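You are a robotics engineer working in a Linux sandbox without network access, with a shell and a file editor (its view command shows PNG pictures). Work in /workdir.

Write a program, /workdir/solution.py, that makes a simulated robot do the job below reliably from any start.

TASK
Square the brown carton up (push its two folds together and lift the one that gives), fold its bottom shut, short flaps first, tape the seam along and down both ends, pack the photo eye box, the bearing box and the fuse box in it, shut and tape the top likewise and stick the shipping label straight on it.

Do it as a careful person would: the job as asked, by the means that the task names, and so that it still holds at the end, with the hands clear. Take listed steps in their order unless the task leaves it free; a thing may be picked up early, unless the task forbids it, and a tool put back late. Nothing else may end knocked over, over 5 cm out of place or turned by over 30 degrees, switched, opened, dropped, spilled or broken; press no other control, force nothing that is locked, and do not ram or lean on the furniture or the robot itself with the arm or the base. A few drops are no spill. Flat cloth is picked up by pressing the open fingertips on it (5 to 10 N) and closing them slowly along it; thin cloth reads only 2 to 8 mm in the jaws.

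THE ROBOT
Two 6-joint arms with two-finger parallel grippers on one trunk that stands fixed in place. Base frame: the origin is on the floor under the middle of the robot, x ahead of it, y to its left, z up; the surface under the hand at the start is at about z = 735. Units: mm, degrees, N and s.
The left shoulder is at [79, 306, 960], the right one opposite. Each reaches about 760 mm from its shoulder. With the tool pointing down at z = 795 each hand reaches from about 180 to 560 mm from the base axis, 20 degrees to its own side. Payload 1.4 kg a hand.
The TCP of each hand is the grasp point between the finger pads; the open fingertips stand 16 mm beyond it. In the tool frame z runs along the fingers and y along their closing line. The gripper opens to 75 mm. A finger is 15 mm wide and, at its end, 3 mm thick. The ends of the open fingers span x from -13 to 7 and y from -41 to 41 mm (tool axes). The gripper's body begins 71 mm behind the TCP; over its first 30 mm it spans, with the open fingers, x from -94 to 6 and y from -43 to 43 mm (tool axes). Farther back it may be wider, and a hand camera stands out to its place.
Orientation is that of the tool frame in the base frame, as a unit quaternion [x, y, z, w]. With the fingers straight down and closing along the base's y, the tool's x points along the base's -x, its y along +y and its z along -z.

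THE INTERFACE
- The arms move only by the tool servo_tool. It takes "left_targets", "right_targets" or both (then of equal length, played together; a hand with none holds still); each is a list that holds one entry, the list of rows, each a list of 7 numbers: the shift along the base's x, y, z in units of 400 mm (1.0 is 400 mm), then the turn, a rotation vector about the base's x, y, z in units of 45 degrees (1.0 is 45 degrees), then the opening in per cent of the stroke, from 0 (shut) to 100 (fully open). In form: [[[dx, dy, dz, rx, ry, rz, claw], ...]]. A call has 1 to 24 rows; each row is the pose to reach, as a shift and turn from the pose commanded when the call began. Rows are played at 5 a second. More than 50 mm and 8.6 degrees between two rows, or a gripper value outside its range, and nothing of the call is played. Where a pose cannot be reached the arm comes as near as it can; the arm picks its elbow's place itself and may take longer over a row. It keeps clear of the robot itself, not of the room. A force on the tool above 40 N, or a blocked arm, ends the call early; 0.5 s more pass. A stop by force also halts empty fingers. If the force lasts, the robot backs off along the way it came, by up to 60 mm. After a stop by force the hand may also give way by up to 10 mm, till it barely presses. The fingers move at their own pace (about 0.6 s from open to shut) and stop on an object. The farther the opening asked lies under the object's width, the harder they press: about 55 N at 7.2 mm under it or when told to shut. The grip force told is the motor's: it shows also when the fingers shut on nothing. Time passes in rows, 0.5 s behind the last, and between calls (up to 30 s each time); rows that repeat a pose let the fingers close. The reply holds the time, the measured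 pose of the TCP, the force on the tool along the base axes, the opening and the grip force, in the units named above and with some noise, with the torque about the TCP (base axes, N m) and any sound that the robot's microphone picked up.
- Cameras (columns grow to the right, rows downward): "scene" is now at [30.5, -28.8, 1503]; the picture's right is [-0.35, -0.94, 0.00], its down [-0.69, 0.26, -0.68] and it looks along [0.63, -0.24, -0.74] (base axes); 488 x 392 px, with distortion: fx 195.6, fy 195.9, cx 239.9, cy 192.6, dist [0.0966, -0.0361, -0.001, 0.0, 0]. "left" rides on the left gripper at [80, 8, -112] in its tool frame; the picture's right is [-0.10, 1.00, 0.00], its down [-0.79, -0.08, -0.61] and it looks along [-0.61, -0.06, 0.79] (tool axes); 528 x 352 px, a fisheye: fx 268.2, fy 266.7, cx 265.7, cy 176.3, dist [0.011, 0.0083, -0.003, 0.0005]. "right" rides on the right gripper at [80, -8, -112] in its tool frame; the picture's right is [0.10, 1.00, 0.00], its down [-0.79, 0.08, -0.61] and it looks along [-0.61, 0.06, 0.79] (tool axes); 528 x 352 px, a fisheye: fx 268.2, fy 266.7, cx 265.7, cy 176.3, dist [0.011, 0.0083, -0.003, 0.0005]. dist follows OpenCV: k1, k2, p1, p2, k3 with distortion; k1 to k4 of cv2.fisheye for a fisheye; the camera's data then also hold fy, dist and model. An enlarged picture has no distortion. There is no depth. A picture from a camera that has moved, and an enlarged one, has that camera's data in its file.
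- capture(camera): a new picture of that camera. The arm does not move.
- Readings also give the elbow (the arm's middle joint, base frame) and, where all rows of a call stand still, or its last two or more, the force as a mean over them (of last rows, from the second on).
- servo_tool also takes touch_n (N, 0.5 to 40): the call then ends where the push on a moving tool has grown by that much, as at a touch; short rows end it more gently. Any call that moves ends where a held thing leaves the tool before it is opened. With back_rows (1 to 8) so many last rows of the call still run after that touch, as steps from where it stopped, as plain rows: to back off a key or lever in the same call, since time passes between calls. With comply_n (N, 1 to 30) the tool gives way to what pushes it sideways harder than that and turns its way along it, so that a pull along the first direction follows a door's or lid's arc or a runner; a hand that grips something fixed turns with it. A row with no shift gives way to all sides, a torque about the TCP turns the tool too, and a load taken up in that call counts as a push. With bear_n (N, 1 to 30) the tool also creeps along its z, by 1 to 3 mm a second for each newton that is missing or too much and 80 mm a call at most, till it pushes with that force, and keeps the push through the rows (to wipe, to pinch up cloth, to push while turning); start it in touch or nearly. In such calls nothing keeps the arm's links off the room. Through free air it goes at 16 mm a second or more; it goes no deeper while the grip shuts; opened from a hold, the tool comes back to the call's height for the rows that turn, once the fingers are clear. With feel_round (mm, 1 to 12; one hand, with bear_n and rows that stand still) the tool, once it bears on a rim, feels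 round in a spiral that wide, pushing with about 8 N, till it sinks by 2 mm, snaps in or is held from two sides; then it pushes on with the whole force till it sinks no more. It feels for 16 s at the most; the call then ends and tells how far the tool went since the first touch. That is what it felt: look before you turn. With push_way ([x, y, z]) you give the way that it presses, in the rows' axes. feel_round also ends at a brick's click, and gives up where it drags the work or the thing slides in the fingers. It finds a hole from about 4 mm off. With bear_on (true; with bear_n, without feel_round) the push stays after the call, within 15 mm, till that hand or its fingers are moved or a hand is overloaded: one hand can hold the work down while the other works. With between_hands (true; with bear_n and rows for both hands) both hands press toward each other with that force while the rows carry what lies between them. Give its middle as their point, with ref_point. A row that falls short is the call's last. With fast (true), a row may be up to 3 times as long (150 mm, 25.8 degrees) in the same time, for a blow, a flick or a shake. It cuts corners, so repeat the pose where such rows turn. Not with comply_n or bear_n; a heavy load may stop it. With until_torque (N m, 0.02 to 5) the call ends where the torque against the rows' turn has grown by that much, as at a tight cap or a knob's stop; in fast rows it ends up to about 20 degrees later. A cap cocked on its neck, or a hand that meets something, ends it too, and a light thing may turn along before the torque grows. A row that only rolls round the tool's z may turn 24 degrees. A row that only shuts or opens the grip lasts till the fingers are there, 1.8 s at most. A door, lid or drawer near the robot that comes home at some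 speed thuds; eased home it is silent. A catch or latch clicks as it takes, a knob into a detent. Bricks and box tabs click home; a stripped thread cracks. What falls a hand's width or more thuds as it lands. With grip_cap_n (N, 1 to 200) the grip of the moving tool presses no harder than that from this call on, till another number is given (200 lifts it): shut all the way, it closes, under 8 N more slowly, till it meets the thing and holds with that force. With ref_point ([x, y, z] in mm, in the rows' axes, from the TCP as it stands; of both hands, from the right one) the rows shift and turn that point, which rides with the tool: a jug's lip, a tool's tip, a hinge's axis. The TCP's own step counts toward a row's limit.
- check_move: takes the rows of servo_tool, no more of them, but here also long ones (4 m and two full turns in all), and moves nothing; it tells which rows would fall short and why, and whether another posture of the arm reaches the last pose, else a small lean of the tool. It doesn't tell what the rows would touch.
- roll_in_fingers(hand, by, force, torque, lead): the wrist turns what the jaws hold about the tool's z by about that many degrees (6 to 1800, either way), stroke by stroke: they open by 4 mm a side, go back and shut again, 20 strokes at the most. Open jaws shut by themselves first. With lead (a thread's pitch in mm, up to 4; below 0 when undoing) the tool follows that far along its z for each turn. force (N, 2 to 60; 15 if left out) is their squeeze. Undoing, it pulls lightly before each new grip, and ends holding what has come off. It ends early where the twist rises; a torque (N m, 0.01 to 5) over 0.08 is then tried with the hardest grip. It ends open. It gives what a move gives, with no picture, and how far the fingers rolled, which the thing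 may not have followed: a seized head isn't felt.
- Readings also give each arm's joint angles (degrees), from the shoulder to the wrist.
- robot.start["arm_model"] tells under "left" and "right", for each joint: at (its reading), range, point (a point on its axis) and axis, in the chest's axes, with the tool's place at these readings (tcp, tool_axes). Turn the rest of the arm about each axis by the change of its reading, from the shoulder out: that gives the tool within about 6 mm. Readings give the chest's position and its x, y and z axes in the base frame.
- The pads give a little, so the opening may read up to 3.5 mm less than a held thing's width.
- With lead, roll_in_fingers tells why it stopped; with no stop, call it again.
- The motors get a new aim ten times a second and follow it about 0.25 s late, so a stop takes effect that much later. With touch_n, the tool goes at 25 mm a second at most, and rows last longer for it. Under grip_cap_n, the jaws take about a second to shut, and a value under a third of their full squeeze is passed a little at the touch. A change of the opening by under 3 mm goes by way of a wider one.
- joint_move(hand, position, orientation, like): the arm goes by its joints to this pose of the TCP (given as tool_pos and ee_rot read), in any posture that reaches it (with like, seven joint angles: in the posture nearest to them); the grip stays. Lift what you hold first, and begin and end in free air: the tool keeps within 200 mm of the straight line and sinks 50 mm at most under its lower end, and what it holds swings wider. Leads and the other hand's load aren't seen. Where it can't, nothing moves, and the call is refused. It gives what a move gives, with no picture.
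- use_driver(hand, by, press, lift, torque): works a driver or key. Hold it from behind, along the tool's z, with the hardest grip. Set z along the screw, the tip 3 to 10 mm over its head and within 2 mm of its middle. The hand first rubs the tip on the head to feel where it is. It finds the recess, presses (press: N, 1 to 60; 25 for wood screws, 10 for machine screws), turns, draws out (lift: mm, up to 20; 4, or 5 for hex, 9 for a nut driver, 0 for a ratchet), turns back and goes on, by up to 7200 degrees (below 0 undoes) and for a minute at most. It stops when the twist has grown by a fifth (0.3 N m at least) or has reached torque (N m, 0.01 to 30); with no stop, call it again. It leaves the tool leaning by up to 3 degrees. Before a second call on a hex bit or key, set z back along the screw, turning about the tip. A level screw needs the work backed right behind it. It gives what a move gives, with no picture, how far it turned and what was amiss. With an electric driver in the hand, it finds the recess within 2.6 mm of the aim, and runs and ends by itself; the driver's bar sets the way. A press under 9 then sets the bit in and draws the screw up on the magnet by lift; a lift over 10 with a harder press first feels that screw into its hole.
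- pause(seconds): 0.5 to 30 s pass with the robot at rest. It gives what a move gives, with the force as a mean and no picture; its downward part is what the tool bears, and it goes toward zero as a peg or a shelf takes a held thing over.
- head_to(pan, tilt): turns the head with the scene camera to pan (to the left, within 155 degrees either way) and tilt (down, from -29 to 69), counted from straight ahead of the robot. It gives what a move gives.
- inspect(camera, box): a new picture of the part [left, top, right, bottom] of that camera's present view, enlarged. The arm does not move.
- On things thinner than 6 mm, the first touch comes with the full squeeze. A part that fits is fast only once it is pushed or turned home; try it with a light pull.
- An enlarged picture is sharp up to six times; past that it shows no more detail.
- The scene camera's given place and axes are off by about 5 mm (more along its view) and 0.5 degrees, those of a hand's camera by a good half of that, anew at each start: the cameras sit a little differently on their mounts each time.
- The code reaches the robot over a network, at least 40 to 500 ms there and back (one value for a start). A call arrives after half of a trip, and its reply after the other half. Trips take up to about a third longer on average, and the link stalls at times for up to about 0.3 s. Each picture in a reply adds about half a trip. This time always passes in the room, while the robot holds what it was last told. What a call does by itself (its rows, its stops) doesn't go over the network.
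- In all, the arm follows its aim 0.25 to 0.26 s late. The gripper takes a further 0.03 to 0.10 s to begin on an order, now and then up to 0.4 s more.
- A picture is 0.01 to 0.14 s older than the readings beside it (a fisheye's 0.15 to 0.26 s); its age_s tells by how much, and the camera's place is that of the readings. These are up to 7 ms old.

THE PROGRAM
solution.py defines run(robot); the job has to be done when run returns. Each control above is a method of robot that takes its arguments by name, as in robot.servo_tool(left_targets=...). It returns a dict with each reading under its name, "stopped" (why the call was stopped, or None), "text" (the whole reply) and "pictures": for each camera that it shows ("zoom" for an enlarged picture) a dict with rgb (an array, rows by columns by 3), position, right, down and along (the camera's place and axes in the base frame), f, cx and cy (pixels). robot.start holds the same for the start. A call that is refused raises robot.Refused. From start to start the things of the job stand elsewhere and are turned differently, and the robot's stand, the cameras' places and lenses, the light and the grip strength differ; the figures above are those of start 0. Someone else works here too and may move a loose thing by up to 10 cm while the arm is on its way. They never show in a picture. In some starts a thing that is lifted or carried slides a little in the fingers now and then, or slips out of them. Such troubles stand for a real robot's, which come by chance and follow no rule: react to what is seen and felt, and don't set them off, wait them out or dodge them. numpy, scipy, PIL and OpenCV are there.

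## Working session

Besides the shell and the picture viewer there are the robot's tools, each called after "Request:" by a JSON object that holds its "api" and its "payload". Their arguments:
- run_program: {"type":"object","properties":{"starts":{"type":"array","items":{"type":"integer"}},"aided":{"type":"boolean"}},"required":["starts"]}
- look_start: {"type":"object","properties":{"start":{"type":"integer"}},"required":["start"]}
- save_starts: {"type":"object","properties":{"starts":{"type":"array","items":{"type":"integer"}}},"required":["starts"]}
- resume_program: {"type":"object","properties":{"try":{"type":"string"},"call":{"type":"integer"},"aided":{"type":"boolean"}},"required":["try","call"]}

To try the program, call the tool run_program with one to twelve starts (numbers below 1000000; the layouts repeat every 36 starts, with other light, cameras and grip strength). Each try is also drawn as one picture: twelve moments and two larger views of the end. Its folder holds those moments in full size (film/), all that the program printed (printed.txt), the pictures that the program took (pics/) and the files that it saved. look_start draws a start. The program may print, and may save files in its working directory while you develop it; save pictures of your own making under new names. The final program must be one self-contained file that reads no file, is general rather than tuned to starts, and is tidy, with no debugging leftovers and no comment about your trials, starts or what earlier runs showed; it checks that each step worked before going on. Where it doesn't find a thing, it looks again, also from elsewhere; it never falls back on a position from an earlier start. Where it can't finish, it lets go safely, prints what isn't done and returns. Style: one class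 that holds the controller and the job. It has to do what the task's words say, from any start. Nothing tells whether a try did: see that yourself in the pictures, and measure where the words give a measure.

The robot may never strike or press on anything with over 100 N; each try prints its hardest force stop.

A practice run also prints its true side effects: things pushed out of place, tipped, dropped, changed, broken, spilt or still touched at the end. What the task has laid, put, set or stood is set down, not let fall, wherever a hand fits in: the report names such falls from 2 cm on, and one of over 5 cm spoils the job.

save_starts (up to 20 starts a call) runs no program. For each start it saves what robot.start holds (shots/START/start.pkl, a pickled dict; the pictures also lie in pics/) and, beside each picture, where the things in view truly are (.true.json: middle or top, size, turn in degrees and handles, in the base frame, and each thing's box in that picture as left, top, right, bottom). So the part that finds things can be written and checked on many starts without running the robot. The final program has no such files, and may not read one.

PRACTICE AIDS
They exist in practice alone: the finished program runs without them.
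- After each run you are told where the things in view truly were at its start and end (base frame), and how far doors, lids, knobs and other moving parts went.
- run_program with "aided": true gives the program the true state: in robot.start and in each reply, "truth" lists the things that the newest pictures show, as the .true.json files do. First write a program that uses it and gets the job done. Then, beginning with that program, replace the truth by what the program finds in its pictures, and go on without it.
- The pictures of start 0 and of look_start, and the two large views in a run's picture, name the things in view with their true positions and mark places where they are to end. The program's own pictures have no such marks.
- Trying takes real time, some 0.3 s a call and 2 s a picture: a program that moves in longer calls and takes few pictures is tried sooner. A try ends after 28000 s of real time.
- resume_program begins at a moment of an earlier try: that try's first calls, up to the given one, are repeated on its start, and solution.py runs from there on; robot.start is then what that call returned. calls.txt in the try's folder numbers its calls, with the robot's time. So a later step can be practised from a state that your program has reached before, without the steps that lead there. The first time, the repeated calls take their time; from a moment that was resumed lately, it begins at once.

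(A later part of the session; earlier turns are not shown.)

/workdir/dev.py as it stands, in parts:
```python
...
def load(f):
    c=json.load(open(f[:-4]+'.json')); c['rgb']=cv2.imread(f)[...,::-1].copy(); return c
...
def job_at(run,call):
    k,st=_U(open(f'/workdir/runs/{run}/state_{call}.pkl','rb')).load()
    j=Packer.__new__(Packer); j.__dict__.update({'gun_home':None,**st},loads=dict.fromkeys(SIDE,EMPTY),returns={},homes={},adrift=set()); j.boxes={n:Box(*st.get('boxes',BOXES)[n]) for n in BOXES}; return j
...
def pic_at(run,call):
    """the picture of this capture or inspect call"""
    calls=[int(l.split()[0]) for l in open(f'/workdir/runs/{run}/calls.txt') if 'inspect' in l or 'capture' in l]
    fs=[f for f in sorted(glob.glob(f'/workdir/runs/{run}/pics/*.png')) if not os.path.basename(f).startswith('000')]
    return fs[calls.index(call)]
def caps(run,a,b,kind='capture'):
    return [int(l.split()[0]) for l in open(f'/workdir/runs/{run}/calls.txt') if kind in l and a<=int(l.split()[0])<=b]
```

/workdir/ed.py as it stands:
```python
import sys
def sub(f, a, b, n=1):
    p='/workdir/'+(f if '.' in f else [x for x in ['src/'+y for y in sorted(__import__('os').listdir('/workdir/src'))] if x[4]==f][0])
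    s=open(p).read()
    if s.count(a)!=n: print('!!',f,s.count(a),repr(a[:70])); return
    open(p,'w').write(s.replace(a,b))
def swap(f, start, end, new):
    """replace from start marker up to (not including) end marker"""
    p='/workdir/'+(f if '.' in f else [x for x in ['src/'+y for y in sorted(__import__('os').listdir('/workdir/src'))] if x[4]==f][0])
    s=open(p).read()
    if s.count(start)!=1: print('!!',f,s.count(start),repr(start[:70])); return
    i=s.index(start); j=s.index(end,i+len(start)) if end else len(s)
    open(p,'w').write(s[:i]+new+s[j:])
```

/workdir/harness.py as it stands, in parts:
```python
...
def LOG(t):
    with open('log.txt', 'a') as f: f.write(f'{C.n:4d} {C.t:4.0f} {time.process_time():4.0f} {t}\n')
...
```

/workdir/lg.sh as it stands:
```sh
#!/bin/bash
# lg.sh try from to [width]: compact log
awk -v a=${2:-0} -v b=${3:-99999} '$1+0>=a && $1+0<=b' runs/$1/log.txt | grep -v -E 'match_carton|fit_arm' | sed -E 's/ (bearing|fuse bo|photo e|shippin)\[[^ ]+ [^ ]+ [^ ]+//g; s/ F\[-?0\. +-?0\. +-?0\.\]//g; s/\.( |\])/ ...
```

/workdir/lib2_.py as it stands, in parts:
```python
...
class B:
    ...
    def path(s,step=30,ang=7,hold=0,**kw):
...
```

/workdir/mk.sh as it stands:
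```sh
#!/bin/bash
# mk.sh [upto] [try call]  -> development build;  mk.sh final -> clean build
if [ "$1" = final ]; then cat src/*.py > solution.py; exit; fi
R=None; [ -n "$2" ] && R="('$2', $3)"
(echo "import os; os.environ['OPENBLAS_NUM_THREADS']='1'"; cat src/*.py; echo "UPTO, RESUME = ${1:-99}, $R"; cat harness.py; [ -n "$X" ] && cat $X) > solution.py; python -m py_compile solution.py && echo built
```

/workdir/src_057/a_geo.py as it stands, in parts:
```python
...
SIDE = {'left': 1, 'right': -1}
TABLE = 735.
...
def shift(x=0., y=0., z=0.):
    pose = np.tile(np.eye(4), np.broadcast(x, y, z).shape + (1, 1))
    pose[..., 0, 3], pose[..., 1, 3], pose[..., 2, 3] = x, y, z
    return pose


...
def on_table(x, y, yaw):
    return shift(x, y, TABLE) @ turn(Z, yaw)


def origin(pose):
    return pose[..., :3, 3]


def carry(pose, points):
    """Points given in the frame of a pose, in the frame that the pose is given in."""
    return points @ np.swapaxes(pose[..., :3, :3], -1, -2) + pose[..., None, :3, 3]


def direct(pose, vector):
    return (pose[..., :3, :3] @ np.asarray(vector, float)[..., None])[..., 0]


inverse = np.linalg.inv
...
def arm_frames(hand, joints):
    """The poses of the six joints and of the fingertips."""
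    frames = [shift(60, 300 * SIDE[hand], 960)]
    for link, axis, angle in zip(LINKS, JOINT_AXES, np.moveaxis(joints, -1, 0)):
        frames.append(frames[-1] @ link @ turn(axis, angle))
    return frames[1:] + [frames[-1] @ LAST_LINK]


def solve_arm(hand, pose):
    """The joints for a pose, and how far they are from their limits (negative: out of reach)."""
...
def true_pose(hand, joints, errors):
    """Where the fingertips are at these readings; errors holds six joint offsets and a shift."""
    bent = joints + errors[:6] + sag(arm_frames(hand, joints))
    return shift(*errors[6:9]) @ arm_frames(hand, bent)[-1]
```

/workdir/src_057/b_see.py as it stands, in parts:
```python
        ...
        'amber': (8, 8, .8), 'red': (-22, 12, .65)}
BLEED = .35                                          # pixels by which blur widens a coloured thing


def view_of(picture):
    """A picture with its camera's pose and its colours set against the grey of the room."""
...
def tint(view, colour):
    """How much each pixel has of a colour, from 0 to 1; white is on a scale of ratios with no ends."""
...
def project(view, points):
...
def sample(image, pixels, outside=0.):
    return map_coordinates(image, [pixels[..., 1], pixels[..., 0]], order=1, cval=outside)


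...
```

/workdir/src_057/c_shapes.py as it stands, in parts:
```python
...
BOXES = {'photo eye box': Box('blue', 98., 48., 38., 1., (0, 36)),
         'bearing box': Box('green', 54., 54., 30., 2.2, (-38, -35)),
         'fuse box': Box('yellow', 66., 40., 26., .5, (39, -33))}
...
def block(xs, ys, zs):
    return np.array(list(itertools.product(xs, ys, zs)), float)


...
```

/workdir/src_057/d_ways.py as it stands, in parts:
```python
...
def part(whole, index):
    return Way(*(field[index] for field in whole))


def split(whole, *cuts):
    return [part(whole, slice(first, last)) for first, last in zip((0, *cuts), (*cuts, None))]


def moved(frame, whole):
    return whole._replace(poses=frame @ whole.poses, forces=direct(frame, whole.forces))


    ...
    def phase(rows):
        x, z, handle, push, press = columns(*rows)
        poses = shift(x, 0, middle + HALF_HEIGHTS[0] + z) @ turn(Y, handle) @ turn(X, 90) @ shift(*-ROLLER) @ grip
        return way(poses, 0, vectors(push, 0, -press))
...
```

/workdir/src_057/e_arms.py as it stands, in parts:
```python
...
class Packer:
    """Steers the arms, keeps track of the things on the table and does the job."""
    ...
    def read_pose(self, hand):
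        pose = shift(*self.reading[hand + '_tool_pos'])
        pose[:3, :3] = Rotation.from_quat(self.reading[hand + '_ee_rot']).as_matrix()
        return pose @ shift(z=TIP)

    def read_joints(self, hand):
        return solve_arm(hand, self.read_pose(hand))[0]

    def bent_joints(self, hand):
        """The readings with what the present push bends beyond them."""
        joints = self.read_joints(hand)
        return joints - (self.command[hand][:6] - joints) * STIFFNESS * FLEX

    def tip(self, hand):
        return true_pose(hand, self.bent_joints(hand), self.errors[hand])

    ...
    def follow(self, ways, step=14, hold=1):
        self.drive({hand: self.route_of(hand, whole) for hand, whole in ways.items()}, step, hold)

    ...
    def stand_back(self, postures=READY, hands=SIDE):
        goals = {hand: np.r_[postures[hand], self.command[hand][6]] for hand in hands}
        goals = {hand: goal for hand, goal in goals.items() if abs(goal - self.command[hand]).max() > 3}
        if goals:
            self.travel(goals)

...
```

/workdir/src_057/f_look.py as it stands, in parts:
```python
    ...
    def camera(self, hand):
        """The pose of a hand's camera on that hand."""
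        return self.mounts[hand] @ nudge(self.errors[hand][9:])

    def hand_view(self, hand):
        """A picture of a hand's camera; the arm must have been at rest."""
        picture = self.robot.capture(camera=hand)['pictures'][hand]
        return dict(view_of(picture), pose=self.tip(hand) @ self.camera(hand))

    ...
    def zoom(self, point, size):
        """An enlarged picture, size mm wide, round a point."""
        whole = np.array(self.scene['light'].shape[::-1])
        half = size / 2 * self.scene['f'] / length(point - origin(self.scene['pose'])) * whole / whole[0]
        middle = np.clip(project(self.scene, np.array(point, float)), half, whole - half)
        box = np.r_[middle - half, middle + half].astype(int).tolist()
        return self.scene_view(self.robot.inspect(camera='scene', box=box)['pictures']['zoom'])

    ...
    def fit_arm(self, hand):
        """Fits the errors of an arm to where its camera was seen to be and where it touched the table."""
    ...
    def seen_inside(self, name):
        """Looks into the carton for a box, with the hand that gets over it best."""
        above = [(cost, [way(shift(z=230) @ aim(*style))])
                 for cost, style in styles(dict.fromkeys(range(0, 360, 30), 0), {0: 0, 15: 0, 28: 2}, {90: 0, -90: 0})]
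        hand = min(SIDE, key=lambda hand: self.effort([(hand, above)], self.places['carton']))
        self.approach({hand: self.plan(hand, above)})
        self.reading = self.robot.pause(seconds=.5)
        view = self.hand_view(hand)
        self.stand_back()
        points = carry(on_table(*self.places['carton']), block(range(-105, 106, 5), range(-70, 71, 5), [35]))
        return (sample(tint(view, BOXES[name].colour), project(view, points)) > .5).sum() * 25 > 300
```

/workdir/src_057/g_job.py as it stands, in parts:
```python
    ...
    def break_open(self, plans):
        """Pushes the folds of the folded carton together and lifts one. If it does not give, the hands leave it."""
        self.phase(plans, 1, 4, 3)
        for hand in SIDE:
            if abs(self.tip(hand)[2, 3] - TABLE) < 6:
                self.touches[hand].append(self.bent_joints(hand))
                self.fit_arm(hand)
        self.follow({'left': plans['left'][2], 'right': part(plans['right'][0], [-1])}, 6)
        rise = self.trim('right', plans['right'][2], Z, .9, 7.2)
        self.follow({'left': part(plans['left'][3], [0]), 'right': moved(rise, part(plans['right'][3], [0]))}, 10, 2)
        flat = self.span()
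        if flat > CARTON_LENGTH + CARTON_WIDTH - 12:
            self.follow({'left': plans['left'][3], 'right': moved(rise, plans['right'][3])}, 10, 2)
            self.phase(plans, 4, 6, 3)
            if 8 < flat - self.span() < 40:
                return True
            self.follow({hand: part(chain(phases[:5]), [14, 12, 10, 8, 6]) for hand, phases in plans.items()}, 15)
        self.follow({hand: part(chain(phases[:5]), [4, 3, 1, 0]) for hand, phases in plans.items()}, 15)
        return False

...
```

View /workdir/v/m.png

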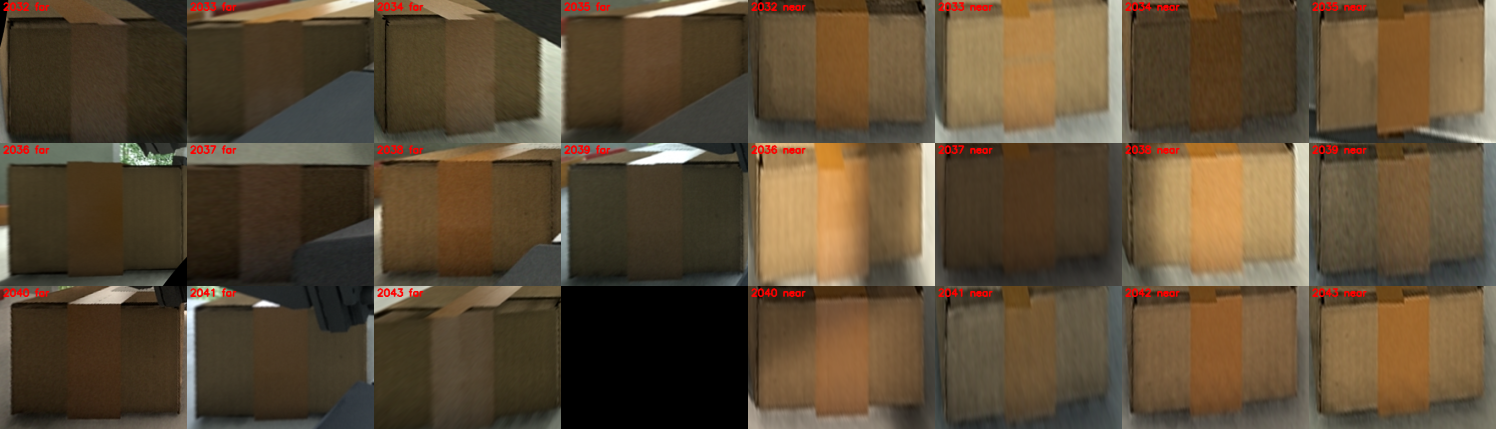

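View /workdir/v/m3.png

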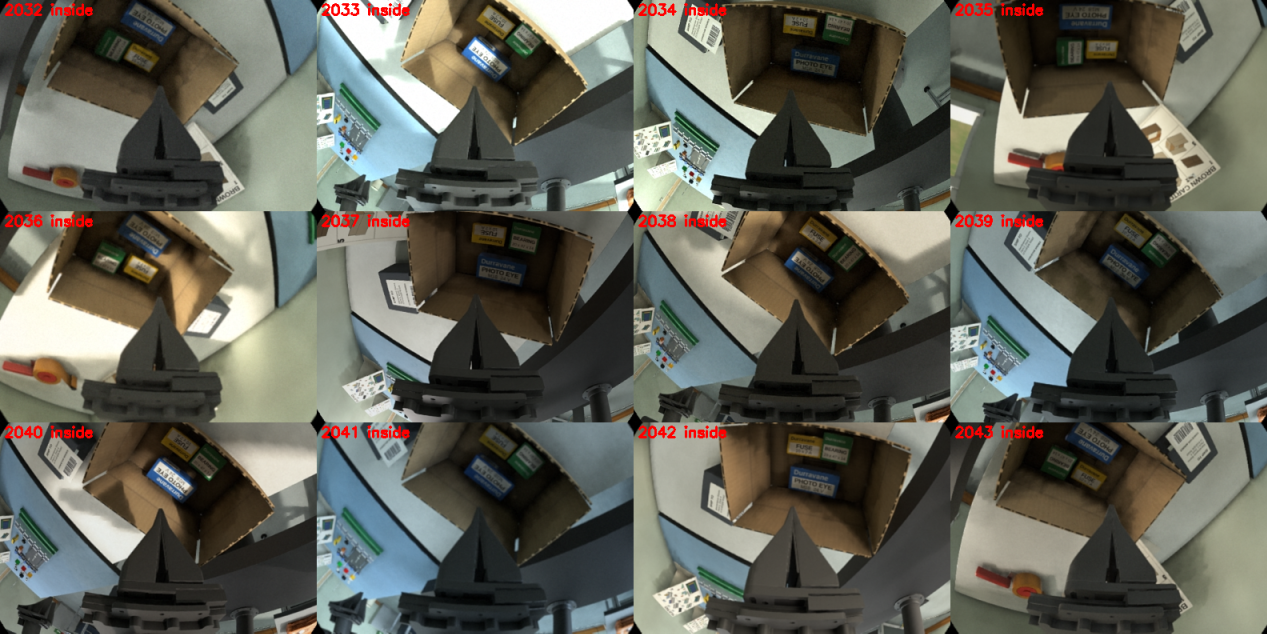

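```bash
cd /workdir; ./lg.sh 057_start2043 112 222 150 | grep -v -E "refind|label_on" | cut -c1-150 | head -70
```

```text
 112 228 9 measure_corner: 2.2 [435.7 -267.6 -119.4] Bw=178 brown c[432, -274, 737]y-119t0 lw=2
 112 228 14 slide [435.7 -267.6 -119.4] -> [350.2 -268.6 -90.4]
 116 252 15 l [370 -181 794] e[3 3 -5] w0 | r [368 -502 794] e[-2 3 -3] w0
 119 261 16 measure: 0 [394.8 -268.7 -100.9] Bw=178 brown c[391, -275, 737]y-101t0 lw=2
 119 261 21 slide [394.8 -268.7 -100.9] -> [350.7 -270.3 -90.6]
 123 285 22 l [254 -187 794] e[1 3 -5] w0 | r [446 -503 794] e[-2 3 -4] w0
 126 293 22 measure: 0 [360 -264.9 -90.7] Bw=178 brown c[356, -271, 737]y-91t0 lw=2
 126 293 27 plan left cost 22.0 option 35
 126 293 27 plan right cost 22.1 option 21
 129 311 27 l [362 -135 744] e[-0 0 0] w0 | r [356 -545 744] e[-0 -1 2] w0
 130 314 27 l [362 -135 736] e[-2 2 2] F[0 0 -2] w0 | r [356 -545 736] e[-1 -2 4] F[0 0 -2] w0
 131 316 28 STOP servo_tool stopped in row 7 (left hand): the force on the tool passed its limit at 40 N
 133 319 28 let_go RuntimeError: stopped in row 7 (left hand): the force on the tool passed its limit at 40 N
 134 321 28 l [365 -146 802] e[0 -1 -2] w12
 135 323 28 r [356 -543 801] e[-2 2 -3] w12
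 138 336 28 ==== 3 square the carton up
 139 336 28 measure_corner: 2.2 [360.1 -265 -90.7] Bw=178 brown c[356, -271, 737]y-91t0 lw=2
 139 336 33 slide [360.1 -265 -90.7] -> [348 -269.5 -90.3]
 143 358 34 l [250 -187 794] e[2 2 -5] w0 | r [445 -502 794] e[-1 3 -3] w0
 146 366 34 measure: 0 [354.6 -266.5 -90.3] Bw=178 brown c[351, -273, 737]y-90t0 lw=2
 146 366 39 plan left cost 22.6 option 35
 146 366 39 plan right cost 24.8 option 21
 149 383 39 l [355 -136 744] e[-1 0 1] w0 | r [353 -546 744] e[1 -0 2] w0
 150 386 39 l [355 -136 736] e[-3 2 0] F[0 0 -2] w0 | r [353 -546 736] e[-1 -2 1] F[0 0 -2] w0
 151 389 39 STOP servo_tool stopped in row 6 (left hand): the force on the tool passed its limit at 40 N
 153 391 39 let_go RuntimeError: stopped in row 6 (left hand): the force on the tool passed its limit at 40 N
 154 393 39 l [358 -147 802] e[0 0 -2] w12
 155 395 39 r [351 -546 799] e[1 4 -2] w12
 158 408 39 ==== 3 square the carton up
 159 408 40 measure_corner: 2.2 [354.5 -266.7 -90.2] Bw=178 brown c[351, -273, 737]y-90t0 lw=2
 159 408 45 slide [354.5 -266.7 -90.2] -> [355.9 -270.7 -91.3]
 163 430 46 l [260 -186 794] e[-0 0 -5] w0 | r [449 -505 794] e[-2 2 -4] w0
 166 439 46 measure: 0 [355.7 -267.8 -90.8] Bw=178 brown c[352, -274, 737]y-91t0 lw=2
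 166 439 50 plan left cost 22.8 option 35
 166 439 50 plan right cost 23.0 option 21
 169 455 50 l [358 -138 744] e[-1 1 1] w0 | r [352 -548 744] e[0 -1 2] w0
 170 458 50 l [358 -138 736] e[-3 3 0] F[0 0 -2] w0 | r [352 -548 736] e[-1 -1 0] F[0 0 -2] w0
 171 460 51 STOP servo_tool stopped in row 6 (left hand): the force on the tool passed its limit at 40 N
 173 462 51 let_go RuntimeError: stopped in row 6 (left hand): the force on the tool passed its limit at 40 N
 174 465 51 l [360 -142 802] e[1 -1 -2] w12
 175 467 51 r [350 -546 799] e[1 3 -2] w12
 178 480 51 ==== 3 square the carton up
 179 480 51 measure_corner: 2.2 [355.6 -268 -90.8] Bw=178 brown c[352, -274, 737]y-91t0 lw=2
 179 480 56 plan left cost 22.7 option 35
 179 480 56 plan right cost 23.3 option 21
 182 497 56 l [357 -138 744] e[-1 1 1] w0 | r [352 -548 744] e[-0 -1 2] w0
 183 501 56 l [357 -138 736] e[-2 3 0] F[0 0 -2] w0 | r [352 -548 736] e[-1 -1 0] F[0 0 -2] w0
 184 503 56 l [357 -158 736] e[-1 6 -0] F[0 0 -1] w0 | r [352 -548 744] e[-1 1 -4] w0
 185 505 56 r [352 -524 744] e[2 -11 -2] w0
 186 508 57 r [352 -524 745] e[1 -11 -2] w0
 186 508 57 trim: [0 0 1.6] left [1.1 -10.7 0 ]
 187 510 57 l [357 -161 736] e[-0 6 -1] F[-0 -4 -1] w0 | r [352 -526 745] e[1 -11 -1] F[0 4 -0] w0
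 188 513 57 l [357 -161 736] e[2 6 -3] F[-0 -19 -1] w0 | r [352 -526 745] e[-1 -13 -2] F[0 19 0] w0
 189 519 57 l [357 -161 736] e[4 6 -2] F[-0 -10 -1] w0 | r [352 -503 816] e[-1 -5 5] F[0 10 -2] w0
 189 519 57 break_open: True span 365.4
 190 524 57 l [357 -161 736] e[3 3 -1] F[-0 -3 -1] w0 | r [355 -323 875] e[0 -3 -3] F[0 3 -2] w16
 191 526 57 l [359 -48 805] e[1 -2 -2] w0 | r [355 -323 875] e[-4 3 -4] F[0 2 -4] w16
 192 529 57 r [356 -270 839] e[2 0 3] F[0 1 -4] w16
 194 552 57 r [353 -482 941] e[-0 2 0] w16
 197 560 57 measure_corner: 92.7 [367.9 -254.4 -84.5] Bw=88 brown c[364, -260, 737]y-85t0 rw=92
 197 560 57 ==== 4 stand it bottom up
 198 560 57 measure: 0 [367.9 -254.4 -84.5] Bw=88 brown c[364, -260, 737]y-85t0 rw=92
 198 560 60 squeeze half 113 [367.9 -254.4 -84.5] -> [368 -213.5 -94.6]
 201 574 60 l [355 -124 813] e[0 1 1] w48 | r [381 -385 813] e[-1 -1 1] w48
 202 578 60 l [357 -141 813] e[2 5 1] F[1 -7 1] w48 | r [379 -368 813] e[3 -6 -1] F[-1 7 1] w48
 204 585 60 l [377 -99 861] e[-7 -22 20] F[-1 -7 1] w48 | r [359 -328 861] e[-4 18 17] F[1 7 1] w48
 205 588 60 l [381 -51 931] e[-0 -0 -1] w48 | r [355 -376 931] e[-1 1 -2] w48
 208 596 60 measure: 0 [422.6 -230.4 -62.3] Bw=114 brown c[341, -242, 861]y-62t90 lw=66 rw=66
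 208 596 60 ==== 5 fold the short flaps of the bottom
 209 596 60 measure: 0 [422.8 -230.5 -62.1] Bw=114 brown c[341, -242, 861]y-62t90 lw=66 rw=66
```

```bash
cd /workdir && ./lg.sh 057_start2042 94 103 150 | head -12; ./lg.sh 057_start2042 158 176 170
```

```text
 94 150 8 l [444 172 757] e[-0 1 1] F[0 0 -2] w50
 95 151 8 l [444 172 757] e[0 1 1] w64
 96 153 8 l [444 172 827] e[-1 1 -3] w64
 96 153 8 shift_box: photo eye box [443.9 172.4 85.8]
 96 153 8 ==== 3 square the carton up
 98 157 8 measure_corner: 2.2 [456.5 -349 -130.1] Bw=178 brown c[455, -353, 737]y-130t0 lw=2
 98 157 13 slide [456.5 -349 -130.1] -> [364.2 -265.1 -97.8]
 101 179 14 STOP servo_tool stopped in row 24 (left hand): the arm was blocked; the commanded pose is now the measured [63, 55, 0, 88, 5, 115, 105] [-
 103 180 14 let_go RuntimeError: stopped in row 24 (left hand): the arm was blocked; the commanded pose is now the measured one
 160 397 43 measure: 0 [304.8 -212.5 -105.1] Bw=82 brown c[225, -208, 861]y-105t90 rw=98
 160 397 43 ==== 5 fold the short flaps of the bottom
 161 397 43 measure: 0 [304.9 -212.6 -105.1] Bw=82 brown c[225, -208, 861]y-105t90 rw=98
 163 405 44 l [312 -51 946] e[1 -0 2] w75 | r [298 -374 946] e[0 -1 1] w75
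 164 407 44 r [300 -365 880] e[-0 -1 0] w75
 165 412 44 l [298 -105 859] e[3 7 -5] w22 | r [300 -365 880] e[2 -11 -0] w75
 166 414 44 r [298 -374 946] e[-0 -7 -5] w75
 167 418 44 r [312 -321 859] e[-3 -7 -1] w23 | l [298 -105 859] e[14 20 -3] w22
 169 428 44 l [307 -71 963] e[-0 3 -9] w75 | r [303 -354 963] e[-0 -2 -3] w75
 172 435 44 measure: 1 [328.1 -197.7 -135.7] Bw=84 brown c[266, -152, 861]y-136t90 rw=96
 172 435 44 let_go RuntimeError: the short flaps stay up
 173 438 44 l [316 495 1047] e[0 -0 -1] w75
 174 440 44 r [295 -498 1041] e[0 1 -0] w75
 176 442 44 ==== 5 fold the short flaps of the bottom
```

```bash
cd /workdir && cat > t_in2.py <<'EOF'
from dev import *
local = block(range(-105, 106, 5), range(-70, 71, 5), [35])
def areas(view, F, card):
    px = project(view, carry(F, local)); seen = sample(view['light'], px) > 0
    cast = np.median(sample(view['chroma'], px)[seen]) - card
    v = dict(view, chroma=view['chroma'] - cast, tints={})
    return np.round(cast + card, 2), [int((sample(tint(v, b.colour), px) > .5).sum() * 25) for b in BOXES.values()]
for r, c, cap in [(d[5:], next(int(l.split()[0]) for l in open(d + '/log.txt') if '==== 12' in l), None) for d in sorted(glob.glob('runs/057_start*'))] + [('056_start2021', 264, 0), ('057_start2037', None, 0)]:
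    if c is None: c = next(int(l.split()[0]) for l in open(f'runs/{r}/log.txt') if '====' in l and int(l.split()[0]) > 369)
    j = job_at(r, c); k = caps(r, c, c + 14)[0]; f = pic_at(r, k); hand = 'left' if 'left' in f else 'right'
    view = view_of(load(f)); q = solve_arm(hand, view['pose'] @ inverse(j.mounts[hand]))[0]; view['pose'] = true_pose(hand, q, j.errors[hand]) @ j.camera(hand)
    F = on_table(*j.places['carton']); print(r, k, *areas(view, F, .6), areas(view, F, .45)[1], areas(view, F, .75)[1])
EOF
python t_in2.py
cat > x_sq.py <<'EOF'


def probe(s, plans):
    def tell(t):
        q = s.read_joints('left')
        LOG(f"P {t} tip {origin(s.tip('left'))} F {s.reading['left_ft_force']} lag {origin(arm_frames('left', s.command['left'][:6])[6] - s.read_pose('left'))} dq {s.command['left'][:6] - q} q {q.round()}")
    tell('start'); s.phase(plans, 1, 4, 3); tell('down')
    for hand in SIDE:
        if abs(s.tip(hand)[2, 3] - TABLE) < 6:
            s.touches[hand].append(s.bent_joints(hand)); s.fit_arm(hand)
    tell('fitted')
    last = part(plans['left'][2], [-1]); back = direct(on_table(*s.places['carton']), -X)
    for up, force in (0, 1), (3, 0), (6, 0):
        try:
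            for d in (20, 15, 10, 5, 0):
                s.follow({'left': moved(shift(*(d * back + up * Z)), last._replace(forces=force * last.forces))}, 6, 2); tell(f'up {up} d {d}')
        except RuntimeError: tell('stopped')
        s.follow({'left': moved(shift(*(22 * back + 9 * Z)), last._replace(forces=0 * last.forces))}, 6, 2); tell('back')
    s.zoom(origin(s.tip('left')) + 40 * Z, 520)
    raise KeyboardInterrupt
def bo(s, plans):
    try: probe(s, plans)
    except KeyboardInterrupt: raise ZeroDivisionError
Packer.break_open = bo
EOF
ls runs/057_start2043/state_* | head -8 | tr '\n' ' '; X=x_sq.py ./mk.sh 4 057_start2043 138
```

```text
057_start2032 344 (0.48-0j) [2050, 175, 3000] [3175, 1075, 3150] [1300, 0, 2725]
057_start2033 297 (0.5+0.06j) [2275, 800, 1250] [2725, 1300, 1750] [1750, 100, 550]
057_start2034 350 (0.49-0.06j) [2075, 75, 5800] [2750, 725, 6850] [1425, 0, 4050]
057_start2035 372 (0.51+0.05j) [1850, 850, 2150] [2675, 1600, 2300] [1175, 0, 1950]
057_start2036 340 (0.5+0.04j) [1525, 250, 2175] [2250, 600, 2275] [825, 50, 2150]
057_start2037 410 (0.52-0.03j) [2225, 0, 2100] [2700, 350, 2575] [1675, 0, 1550]
057_start2038 312 (0.5+0.02j) [2075, 50, 1825] [2950, 625, 1975] [1625, 0, 1400]
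057_start2039 332 (0.45+0.07j) [1700, 350, 675] [2450, 950, 1250] [1400, 0, 250]
057_start2040 305 (0.52+0.02j) [2875, 25, 1900] [3625, 150, 2000] [2375, 0, 1650]
057_start2041 312 (0.42+0.04j) [2150, 400, 1200] [3350, 925, 1325] [1700, 0, 1250]
057_start2042 392 (0.52+0.04j) [2300, 150, 1825] [3225, 1075, 1950] [1575, 0, 1250]
057_start2043 434 (0.44+0.03j) [2175, 50, 1675] [2575, 1050, 1975] [1600, 0, 1425]
056_start2021 270 (0.65+0.06j) [0, 0, 0] [0, 0, 0] [0, 0, 0]
057_start2037 379 (0.56+0.05j) [2350, 25, 25] [3075, 800, 0] [1900, 0, 175]
runs/057_start2043/state_0.pkl runs/057_start2043/state_109.pkl runs/057_start2043/state_13.pkl runs/057_start2043/state_138.pkl runs/057_start2043/state_158.pkl runs/057_start2043/state_178.pkl runs/057_start2043/state_197.pkl runs/057_start2043/state_208.pkl built
```

Request:
{"api": "resume_program", "payload": {"try": "057_start2043", "call": 138, "aided": true}}

```text
start 2043: the program ran to its end; ended at 499 s after 51 calls; force stops 1, the hardest at 40 N; side effects: none; picture: runs/058_start2043/film.png
truly, at the start (base frame, mm): photo eye box middle [357.0, -40.0, 754.0], turned 31.0 degrees; brown carton inside top [393.0, -252.0, 813.0], turned -119.0 degrees; bearing box middle [600.0, -176.0, 750.0], turned -123.0 degrees; fuse box middle [335.0, 65.0, 748.0], turned -19.0 degrees; shipping label middle [463.0, 0.0, 810.0], turned -87.0 degrees; brown carton back wall middle [358.0, -404.0, 746.0], turned to 178.0 degrees (shut 90.0, open 0.0); brown carton back bottom flap middle [281.0, -361.0, 746.0], turned to 0.0 degrees (shut 90.0, open 0.0); brown carton right bottom flap middle [267.0, -393.0, 739.0], turned to -0.0 degrees (shut 90.0, open 0.0); brown carton back top flap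 middle [436.0, -448.0, 746.0], turned to 0.0 degrees (shut 90.0, open 0.0); brown carton front bottom flap middle [354.0, -230.0, 737.0], turned to 0.0 degrees (shut 90.0, open 0.0); brown carton left wall middle [449.0, -243.0, 743.0], turned to 2.0 degrees (shut 90.0, open 0.0); brown carton left bottom flap middle [375.0, -201.0, 743.0], turned to 0.0 degrees (shut 90.0, open 0.0); brown carton front top flap middle [509.0, -317.0, 737.0], turned to 0.0 degrees (shut 90.0, open 0.0); brown carton left top flap middle [523.0, -285.0, 743.0], turned to 0.0 degrees (shut 90.0, open 0.0); label feeder middle [489.0, 2.0, 772.0], turned -87.0 degrees; red tape gun middle [411.0, -658.0, 764.0], turned -3.0 degrees
truly, at the end (base frame, mm): brown carton middle [356.0, -272.0, 737.0], turned -91.0 degrees; photo eye box middle [385.0, 163.0, 754.0], turned -110.0 degrees; brown carton inside top [312.0, -272.0, 814.0], turned -91.0 degrees; bearing box middle [289.0, 170.0, 750.0], turned -74.0 degrees; fuse box middle [335.0, 65.0, 748.0], turned -19.0 degrees; shipping label middle [463.0, 0.0, 810.0], turned -87.0 degrees; brown carton right bottom flap middle [268.0, -456.0, 739.0], turned to -0.0 degrees (shut 90.0, open 0.0); brown carton back bottom flap middle [265.0, -421.0, 746.0], turned to 0.0 degrees (shut 90.0, open 0.0); brown carton back wall middle [353.0, -422.0, 746.0], turned to 178.0 degrees (shut 90.0, open 0.0); brown carton front bottom flap middle [267.0, -271.0, 737.0], turned to -0.0 degrees (shut 90.0, open 0.0); brown carton left bottom flap middle [272.0, -236.0, 743.0], turned to 0.4 degrees (shut 90.0, open 0.0); red tape gun middle [411.0, -658.0, 764.0], turned -3.0 degrees; brown carton back top flap middle [442.0, -424.0, 746.0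], turned to 0.5 degrees (shut 90.0, open 0.0)
truly, parts that move: brown carton back wall turns from 90 (shut) to 0 (open) degrees: 178 at the start, 178 to 178 on the way, 178 at the end; brown carton back bottom flap turns from 90 (shut) to 0 (open) degrees: 0 at the start, 0 to 0 on the way, 0 at the end; brown carton right bottom flap turns from 90 (shut) to 0 (open) degrees: -0 at the start, -0 to -0 on the way, -0 at the end; brown carton back top flap turns from 90 (shut) to 0 (open) degrees: 0 at the start, 0 to 0.5 on the way, 0.5 at the end; brown carton front bottom flap turns from 90 (shut) to 0 (open) degrees: 0 at the start, 0 to 0 on the way, -0 at the end; brown carton left wall turns from 90 (shut) to 0 (open) degrees: 2 at the start, 2 to 2 on the way, 2 at the end; brown carton left bottom flap turns from 90 (shut) to 0 (open) degrees: 0 at the start, 0 to 0.4 on the way, 0.4 at the end; brown carton front top flap turns from 90 (shut) to 0 (open) degrees: 0 at the start, 0 to 0.1 on the way, 0.1 at the end
^^^^^^^^^^^^^^^^^^^^^
  File "solution.py", line 1626, in retry
    return work(*arguments)
  File "solution.py", line 2439, in g
    pickle.dump((k, state), open(f'state_{C.n}.pkl', 'wb')); LOG(f'==== {k} {name}'); step()
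                                                                                      ~~~~^^
  File "solution.py", line 1941, in square_up
    elif not self.break_open(plans):
             ~~~~~~~~~~~~~~~^^^^^^^
  File "solution.py", line 2472, in bo
    except KeyboardInterrupt: raise ZeroDivisionError
                              ^^^^^^^^^^^^^^^^^^^^^^^
ZeroDivisionError
```

```bash
cd /workdir && ./mk.sh final; grep -E " P |STOP" runs/058_start2043/log.txt | sed -E 's/ +/ /g; s/\[ /[/g' | cut -c1-170; sed -i 's/areas(view, F, .6), areas(view, F, .45)\[1\], areas(view, F, .75)\[1\]/areas(view, F, .35), areas(view, F, .25)[1]/' t_in2.py; python t_in2.py | cut -c10-; python - <<'EOF'
from dev import *
r='058_start2043'; f=sorted(glob.glob(f'runs/{r}/pics/*zoom.png')); cv2.imwrite('v/m.png',cv2.imread(f[-2]))
EOF
```

```text
 163 448 27 P start tip [363.4 -136. 747.3] F [0.4, 0.4, 0.5] lag [-1.2 1.3 -3.1] dq [-0. 0.3 0.1 -0.1 -0. -0.1] q [-52. 46. 110. -15. 4. -96.]
 164 451 27 P down tip [359.4 -130.6 736.2] F [-1.5, 2.4, 6.2] lag [-6.7 9.9 -18.3] dq [-0. 1.6 0. 1.5 0.3 0. ] q [-52. 47. 110. -16. 4. -96.]
 164 451 27 P fitted tip [359.4 -130.6 736.2] F [-1.5, 2.4, 6.2] lag [-6.7 9.9 -18.3] dq [-0. 1.6 0. 1.5 0.3 0. ] q [-52. 47. 110. -16. 4. -96.]
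 165 453 27 P up 0 d 20 tip [359.8 -131. 735.8] F [-2.1, 2.1, 3.0] lag [-1.5 2. -6.7] dq [-0.1 0.8 -0.1 -0.1 0.2 -0.1] q [-52. 47. 110. -15. 4. -96.]
 166 455 27 P up 0 d 15 tip [360. -133.5 735.7] F [-1.1, 2.8, 3.2] lag [-1.8 -0.5 -6.7] dq [-0.3 1. -0.3 -0.2 0.3 -0.4] q [-52. 48. 109. -15. 4. -96.]
 167 456 27 P up 0 d 10 tip [361.5 -138.7 736. ] F [-1.7, 3.6, 3.6] lag [-3.3 -0.2 -7. ] dq [-0.4 0.9 -0.1 -0.2 0.3 -0.5] q [-52. 48. 108. -14. 4. -96.]
 168 458 27 P up 0 d 5 tip [361.9 -143. 736.1] F [-0.1, 3.5, 3.5] lag [-3.8 -0.8 -7.2] dq [-0.5 1. -0.2 -0.3 0.2 -0.5] q [-53. 49. 106. -13. 4. -97.]
 169 459 27 P up 0 d 0 tip [362.3 -148.2 736. ] F [-1.8, 3.6, 3.3] lag [-4.3 -0.6 -7.2] dq [-0.4 0.9 -0.2 -0.1 0.1 -0.5] q [-53. 49. 105. -13. 5. -97.]
 170 461 27 P back tip [361.8 -132.6 742.1] F [0.6, -0.7, -1.5] lag [0.4 0. 3.2] dq [0.2 -0.5 0.4 -0.4 -0.4 0. ] q [-52. 46. 110. -15. 4. -96.]
 171 463 27 P up 3 d 20 tip [362.9 -135.2 740.7] F [-1.3, 0.5, 0.8] lag [-0.7 0.6 -1.1] dq [0.1 0.1 0.3 -0.5 -0.3 -0.1] q [-52. 47. 109. -16. 4. -96.]
 172 465 27 P up 3 d 15 tip [363.3 -139.8 741.5] F [-1.3, 1.3, 0.3] lag [-1.1 0.2 -1.9] dq [-0. 0.2 0.1 -0.2 -0.1 -0.3] q [-52. 47. 108. -15. 4. -97.]
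 173 466 27 P up 3 d 10 tip [363. -145.3 741.8] F [-0.8, 1.7, 0.9] lag [-1. 0.6 -2.1] dq [-0.1 0.2 0. 0.1 0.2 -0.4] q [-53. 48. 107. -15. 4. -97.]
 174 468 27 P up 3 d 5 tip [362.2 -149.8 742.4] F [-1.9, 3.2, 1.5] lag [-0.3 0.2 -2.7] dq [-0.1 0.4 -0.2 0.1 0.2 -0.3] q [-53. 48. 106. -14. 4. -97.]
 175 469 27 P up 3 d 0 tip [363.1 -154.2 741.6] F [-0.5, 1.6, 1.8] lag [-1.3 -0.4 -2. ] dq [-0.2 0.3 0. -0.2 0.1 -0.3] q [-54. 49. 105. -13. 5. -97.]
 176 471 27 P back tip [361.1 -132.3 742. ] F [0.9, -2.1, -1.1] lag [1.1 -0.2 3.2] dq [0.2 -0.4 0.3 -0.5 -0.4 0.1] q [-52. 46. 110. -15. 4. -96.]
 177 473 27 P up 6 d 20 tip [361.7 -133.6 743.4] F [-1.2, 0.5, 1.5] lag [0.5 -0.9 -0.8] dq [0.1 0.3 -0.1 -0.4 -0.2 0. ] q [-52. 46. 110. -15. 4. -96.]
 178 474 27 P up 6 d 15 tip [363.1 -139.2 745.1] F [-0.8, 1.8, 0.5] lag [-1. -0.4 -2.4] dq [-0.1 0.4 -0.1 -0.1 -0.1 -0.3] q [-52. 47. 109. -15. 4. -96.]
 179 476 27 P up 6 d 10 tip [362.4 -145. 744.9] F [-0.9, 1.4, 0.9] lag [-0.4 0.4 -2.1] dq [-0. 0.3 -0.2 0.2 0.1 -0.3] q [-53. 47. 108. -14. 4. -97.]
 180 477 27 P up 6 d 5 tip [362.4 -149.8 745.5] F [2.8, -1.9, -2.7] lag [-0.5 0.2 -2.8] dq [-0.1 0.4 -0.1 0.1 0.2 -0.3] q [-53. 48. 106. -14. 4. -97.]
 181 479 27 P up 6 d 0 tip [362.3 -154.7 746.1] F [-0.5, 1.7, 1.9] lag [-0.5 0.1 -3.3] dq [-0.1 0.5 -0.2 0. 0.2 -0.4] q [-54. 48. 105. -13. 4. -97.]
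 182 481 27 P back tip [360.8 -131.7 742.2] F [-0.4, -1.0, -0.8] lag [1.4 -0.8 3.1] dq [0.2 -0.3 0.1 -0.4 -0.4 0.1] q [-52. 46. 110. -15. 4. -96.]
2032 344 (0.48-0j) [3450, 1700, 3000] [3675, 1925, 2550]
2033 297 (0.5+0.06j) [3225, 1625, 1875] [3825, 1600, 1850]
2034 350 (0.49-0.06j) [3200, 1200, 6625] [3525, 1725, 5800]
2035 372 (0.51+0.05j) [3150, 1800, 2300] [3600, 1725, 2300]
2036 340 (0.5+0.04j) [2625, 1075, 2500] [3050, 1350, 2375]
2037 410 (0.52-0.03j) [3675, 1150, 2850] [4375, 2100, 2075]
2038 312 (0.5+0.02j) [3400, 1200, 2100] [3750, 1500, 2150]
2039 332 (0.45+0.07j) [3175, 1425, 1325] [3625, 1550, 1375]
2040 305 (0.52+0.02j) [3750, 1125, 2000] [4175, 1925, 1900]
2041 312 (0.42+0.04j) [3825, 1300, 1450] [4000, 1600, 1575]
2042 392 (0.52+0.04j) [3450, 1325, 1925] [3575, 1500, 1850]
2043 434 (0.44+0.03j) [3000, 1850, 2050] [3075, 2075, 2075]
2021 270 (0.65+0.06j) [0, 0, 0] [0, 0, 0]
2037 379 (0.56+0.05j) [3750, 1500, 0] [4425, 1925, 0]
```

View /workdir/v/m.png

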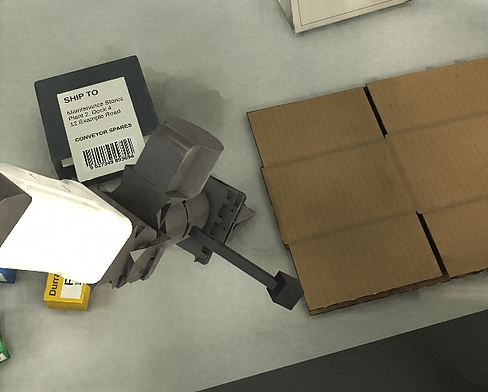

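```bash
cd /workdir && cat > /tmp/e.py <<'EOF'
import sys; sys.path.insert(0,'/workdir')
from ed import *
sub('f','''        view = self.hand_view(hand)
        self.stand_back()
''','''        view = self.hand_view(hand)
        view['chroma'] -= BROWN_LIGHT
        self.stand_back()
''')
sub('b','''BLEED = .35                                          # pixels by which blur widens a coloured thing
''','''BLEED = .35                                          # pixels by which blur widens a coloured thing
BROWN_LIGHT = .2                                     # what the carton's walls add to log(R/B) of things in it
''')
sub('g',"'right': part(plans['right'][0], [-1])}, 6)","'right': part(plans['right'][0], [-1])}, 2)")
EOF
python /tmp/e.py; sed -i 's/cast = np.median.*/cast = .2/; s/, areas(view, F, .25)\[1\]//; s/\*areas(view, F, .35)/areas(view, F, .35)[1]/' t_in2.py; python t_in2.py | cut -c10- | tr '\n' ';'; ./mk.sh 5 057_start2043 138
```

```text
2032 344 [3650, 1925, 2575];2033 297 [3550, 1825, 4025];2034 350 [3475, 1475, 3575];2035 372 [3275, 1950, 2425];2036 340 [2900, 1450, 3300];2037 410 [3975, 1500, 1800];2038 312 [3650, 1375, 2500];2039 332 [3675, 1575, 1850];2040 305 [3750, 1400, 2500];2041 312 [4075, 1950, 1825];2042 392 [3500, 1475, 2325];2043 434 [3100, 2150, 2175];2021 270 [0, 0, 125];2037 379 [3725, 1675, 50];built
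```

Request:
{"api": "resume_program", "payload": {"try": "057_start2043", "call": 138, "aided": true}}

```text
start 2043: the program ran to its end; ended at 676 s after 82 calls; force stops 1, the hardest at 40 N; side effects: none; picture: runs/059_start2043/film.png
truly, at the start (base frame, mm): photo eye box middle [357.0, -40.0, 754.0], turned 31.0 degrees; brown carton inside top [393.0, -252.0, 813.0], turned -119.0 degrees; bearing box middle [600.0, -176.0, 750.0], turned -123.0 degrees; fuse box middle [335.0, 65.0, 748.0], turned -19.0 degrees; shipping label middle [463.0, 0.0, 810.0], turned -87.0 degrees; brown carton back wall middle [358.0, -404.0, 746.0], turned to 178.0 degrees (shut 90.0, open 0.0); brown carton back bottom flap middle [281.0, -361.0, 746.0], turned to 0.0 degrees (shut 90.0, open 0.0); brown carton right bottom flap middle [267.0, -393.0, 739.0], turned to -0.0 degrees (shut 90.0, open 0.0); brown carton back top flap middle [436.0, -448.0, 746.0], turned to 0.0 degrees (shut 90.0, open 0.0); brown carton front bottom flap middle [354.0, -230.0, 737.0], turned to 0.0 degrees (shut 90.0, open 0.0); brown carton left wall middle [449.0, -243.0, 743.0], turned to 2.0 degrees (shut 90.0, open 0.0); brown carton left bottom flap middle [375.0, -201.0, 743.0], turned to 0.0 degrees (shut 90.0, open 0.0); brown carton front top flap middle [509.0, -317.0, 737.0], turned to 0.0 degrees (shut 90.0, open 0.0); brown carton left top flap middle [523.0, -285.0, 743.0], turned to 0.0 degrees (shut 90.0, open 0.0); label feeder middle [489.0, 2.0, 772.0], turned -87.0 degrees; red tape gun middle [411.0, -658.0, 764.0], turned -3.0 degrees
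truly, at the end (base frame, mm): brown carton middle [340.0, -245.0, 861.0], turned -62.0 degrees; photo eye box middle [385.0, 163.0, 754.0], turned -110.0 degrees; brown carton inside top [408.0, -209.0, 906.0], turned -62.0 degrees; shipping label middle [463.0, 0.0, 810.0], turned -87.0 degrees; brown carton front bottom flap middle [340.0, -245.0, 950.0], turned to 0.1 degrees (shut 90.0, open 0.0); brown carton right bottom flap middle [469.0, -338.0, 946.0], turned to -0.0 degrees (shut 90.0, open 0.0); brown carton right wall middle [469.0, -338.0, 861.0], turned to 65.8 degrees (shut 90.0, open 0.0); brown carton front top flap middle [341.0, -245.0, 773.0], turned to 0.8 degrees (shut 90.0, open 0.0); red tape gun middle [411.0, -658.0, 764.0], turned -3.0 degrees
truly, parts that move: brown carton back wall turns from 90 (shut) to 0 (open) degrees: 178 at the start, 45 to 178 on the way, 114.2 at the end; brown carton back bottom flap turns from 90 (shut) to 0 (open) degrees: 0 at the start, 0 to 0 on the way, 0 at the end; brown carton right bottom flap turns from 90 (shut) to 0 (open) degrees: -0 at the start, -0 to -0 on the way, -0 at the end; brown carton back top flap turns from 90 (shut) to 0 (open) degrees: 0 at the start, 0 to 0.5 on the way, 0.5 at the end; brown carton front bottom flap turns from 90 (shut) to 0 (open) degrees: 0 at the start, 0 to 0.1 on the way, 0.1 at the end; brown carton left wall turns from 90 (shut) to 0 (open) degrees: 2 at the start, 2 to 135 on the way, 65.8 at the end; brown carton left bottom flap turns from 90 (shut) to 0 (open) degrees: 0 at the start, 0 to 1.4 on the way, 1.2 at the end; brown carton front top flap turns from 90 (shut) to 0 (open) degrees: 0 at the start, 0 to 1 on the way, 0.8 at the end
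```

```bash
cd /workdir && ./mk.sh final; ./lg.sh 059_start2043 138 225 140 | grep -v -E "refind|plan " | sed -n '5,60p' | grep -v -E "^ *[0-9]+ [0-9]+ [0-9]+ r \[" | tail -22; echo; ./lg.sh 057_start2043 209 260 130 | grep -E "measure|====|let_go|squeeze|haul|drag" | head -14; grep -h -A9 "==== 4" runs/05[467]_start*/log.txt | grep -E "measure: 0" | grep -E "861" | grep -oE "Bw=[0-9]+" | sort | uniq -c | tr '\n' ' '
```

```text
 187 546 51 measure: 0 [355.2 -266.8 -90.5] Bw=178 brown c[351, -273, 737]y-90t0 lw=2
 190 566 59 l [356 -137 744] e[-1 0 1] w0 | r [353 -547 744] e[-0 -0 2] w0
 191 569 59 l [356 -137 736] e[-2 2 0] F[0 0 -2] w0 | r [353 -547 736] e[-1 -1 1] F[0 0 -2] w0
 192 574 59 l [356 -157 736] e[0 5 -1] F[0 0 -1] w0 | r [353 -547 744] e[-1 2 -4] w0
 194 579 59 trim: [0 0 1.5] left [1.6 -11.3 -0.1]
 195 581 59 l [356 -159 736] e[1 7 -1] F[-0 -4 -1] w0 | r [353 -525 745] e[1 -11 -1] F[0 4 -0] w0
 196 584 59 l [356 -159 736] e[3 6 -2] F[-0 -19 -1] w0 | r [353 -525 745] e[-2 -13 -2] F[0 19 0] w0
 197 589 59 l [356 -159 736] e[4 6 -2] F[-0 -10 -1] w0 | r [353 -502 816] e[-2 -7 3] F[0 10 -2] w0
 197 589 59 break_open: True span 365.7
 198 595 59 l [356 -159 736] e[2 2 -1] F[-0 -3 -1] w0 | r [355 -321 875] e[1 -4 -3] F[0 3 -2] w16
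 199 597 59 l [357 -47 805] e[0 0 -0] w0 | r [355 -321 875] e[-3 1 -4] F[0 2 -4] w16
 205 631 60 measure_corner: 92.7 [364.7 -255.7 -85.5] Bw=88 brown c[361, -261, 737]y-86t0 rw=92
 205 631 60 ==== 4 stand it bottom up
 206 631 61 measure: 0 [364.8 -255.6 -85.5] Bw=88 brown c[361, -261, 737]y-86t0 rw=92
 206 631 63 squeeze half 113 [364.8 -255.6 -85.5] -> [365.9 -215.2 -94 ]
 209 646 64 l [354 -125 813] e[0 0 -0] w48 | r [375 -387 813] e[-0 -1 1] w48
 210 649 64 l [356 -142 813] e[1 4 1] F[1 -7 1] w48 | r [374 -370 813] e[1 -6 -1] F[-1 7 1] w48
 212 657 64 l [374 -101 861] e[-5 -23 21] F[-0 -7 1] w48 | r [358 -329 861] e[-3 18 18] F[0 7 1] w48
 213 660 64 l [377 -52 931] e[-1 -1 -1] w48 | r [354 -378 931] e[-1 1 -2] w48
 216 668 64 measure: 0 [421.9 -233.1 -61.7] Bw=114 brown c[340, -245, 861]y-62t90 lw=66 rw=66
 218 668 64 final Bw=114 brown c[340, -245, 861]y-62t90 lw=66 rw=66 -658.0, 764.0], -3.0)]
 220 676 64 end

 209 596 60 measure: 0 [422.8 -230.5 -62.1] Bw=114 brown c[341, -242, 861]y-62t90 lw=66 rw=66
 209 596 62 haul [422.8 -230.5 -62.1] -> [413.5 -210.7 -89.7]
 209 596 62 squeeze half 113 [422.8 -230.5 -62.1] -> [413.5 -210.7 -89.7]
 213 611 62 let_go RuntimeError: the carton is not between the hands
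 218 631 62 ==== 5 fold the short flaps of the bottom
 219 631 63 measure: 0 [444.7 -150.8 -40.1] brown c[374, -197, 861]y-40t90 lw=71 rw=71
 219 631 64 haul [444.7 -150.8 -40.1] -> [314.6 -271.2 -84.1]
 219 631 64 drag right carton [444.7 -150.8 -40.1] -> [349.7 -256 -62.1]
 227 656 64 measure: 0 [345.4 -250.6 -62 ] Bw=104 brown c[266, -275, 861]y-62t90 rw=76
 227 656 66 haul [345.4 -250.6 -62 ] -> [345.8 -240.5 -97.9]
 227 656 66 drag left carton [345.4 -250.6 -62 ] -> [345.8 -240.5 -97.9]
 237 686 66 measure: 0 [354.7 -229.9 -96.3] Bw=103 brown c[277, -210, 861]y-96t90 rw=77
 251 732 68 measure: 0 [362 -229.3 -93.4] Bw=93 brown c[281, -227, 861]y-93t90 lbf=102 lw=87 rbf=102 rw=87
 251 732 68 ==== 6 fold the long flaps and tape the seam of the bottom
```

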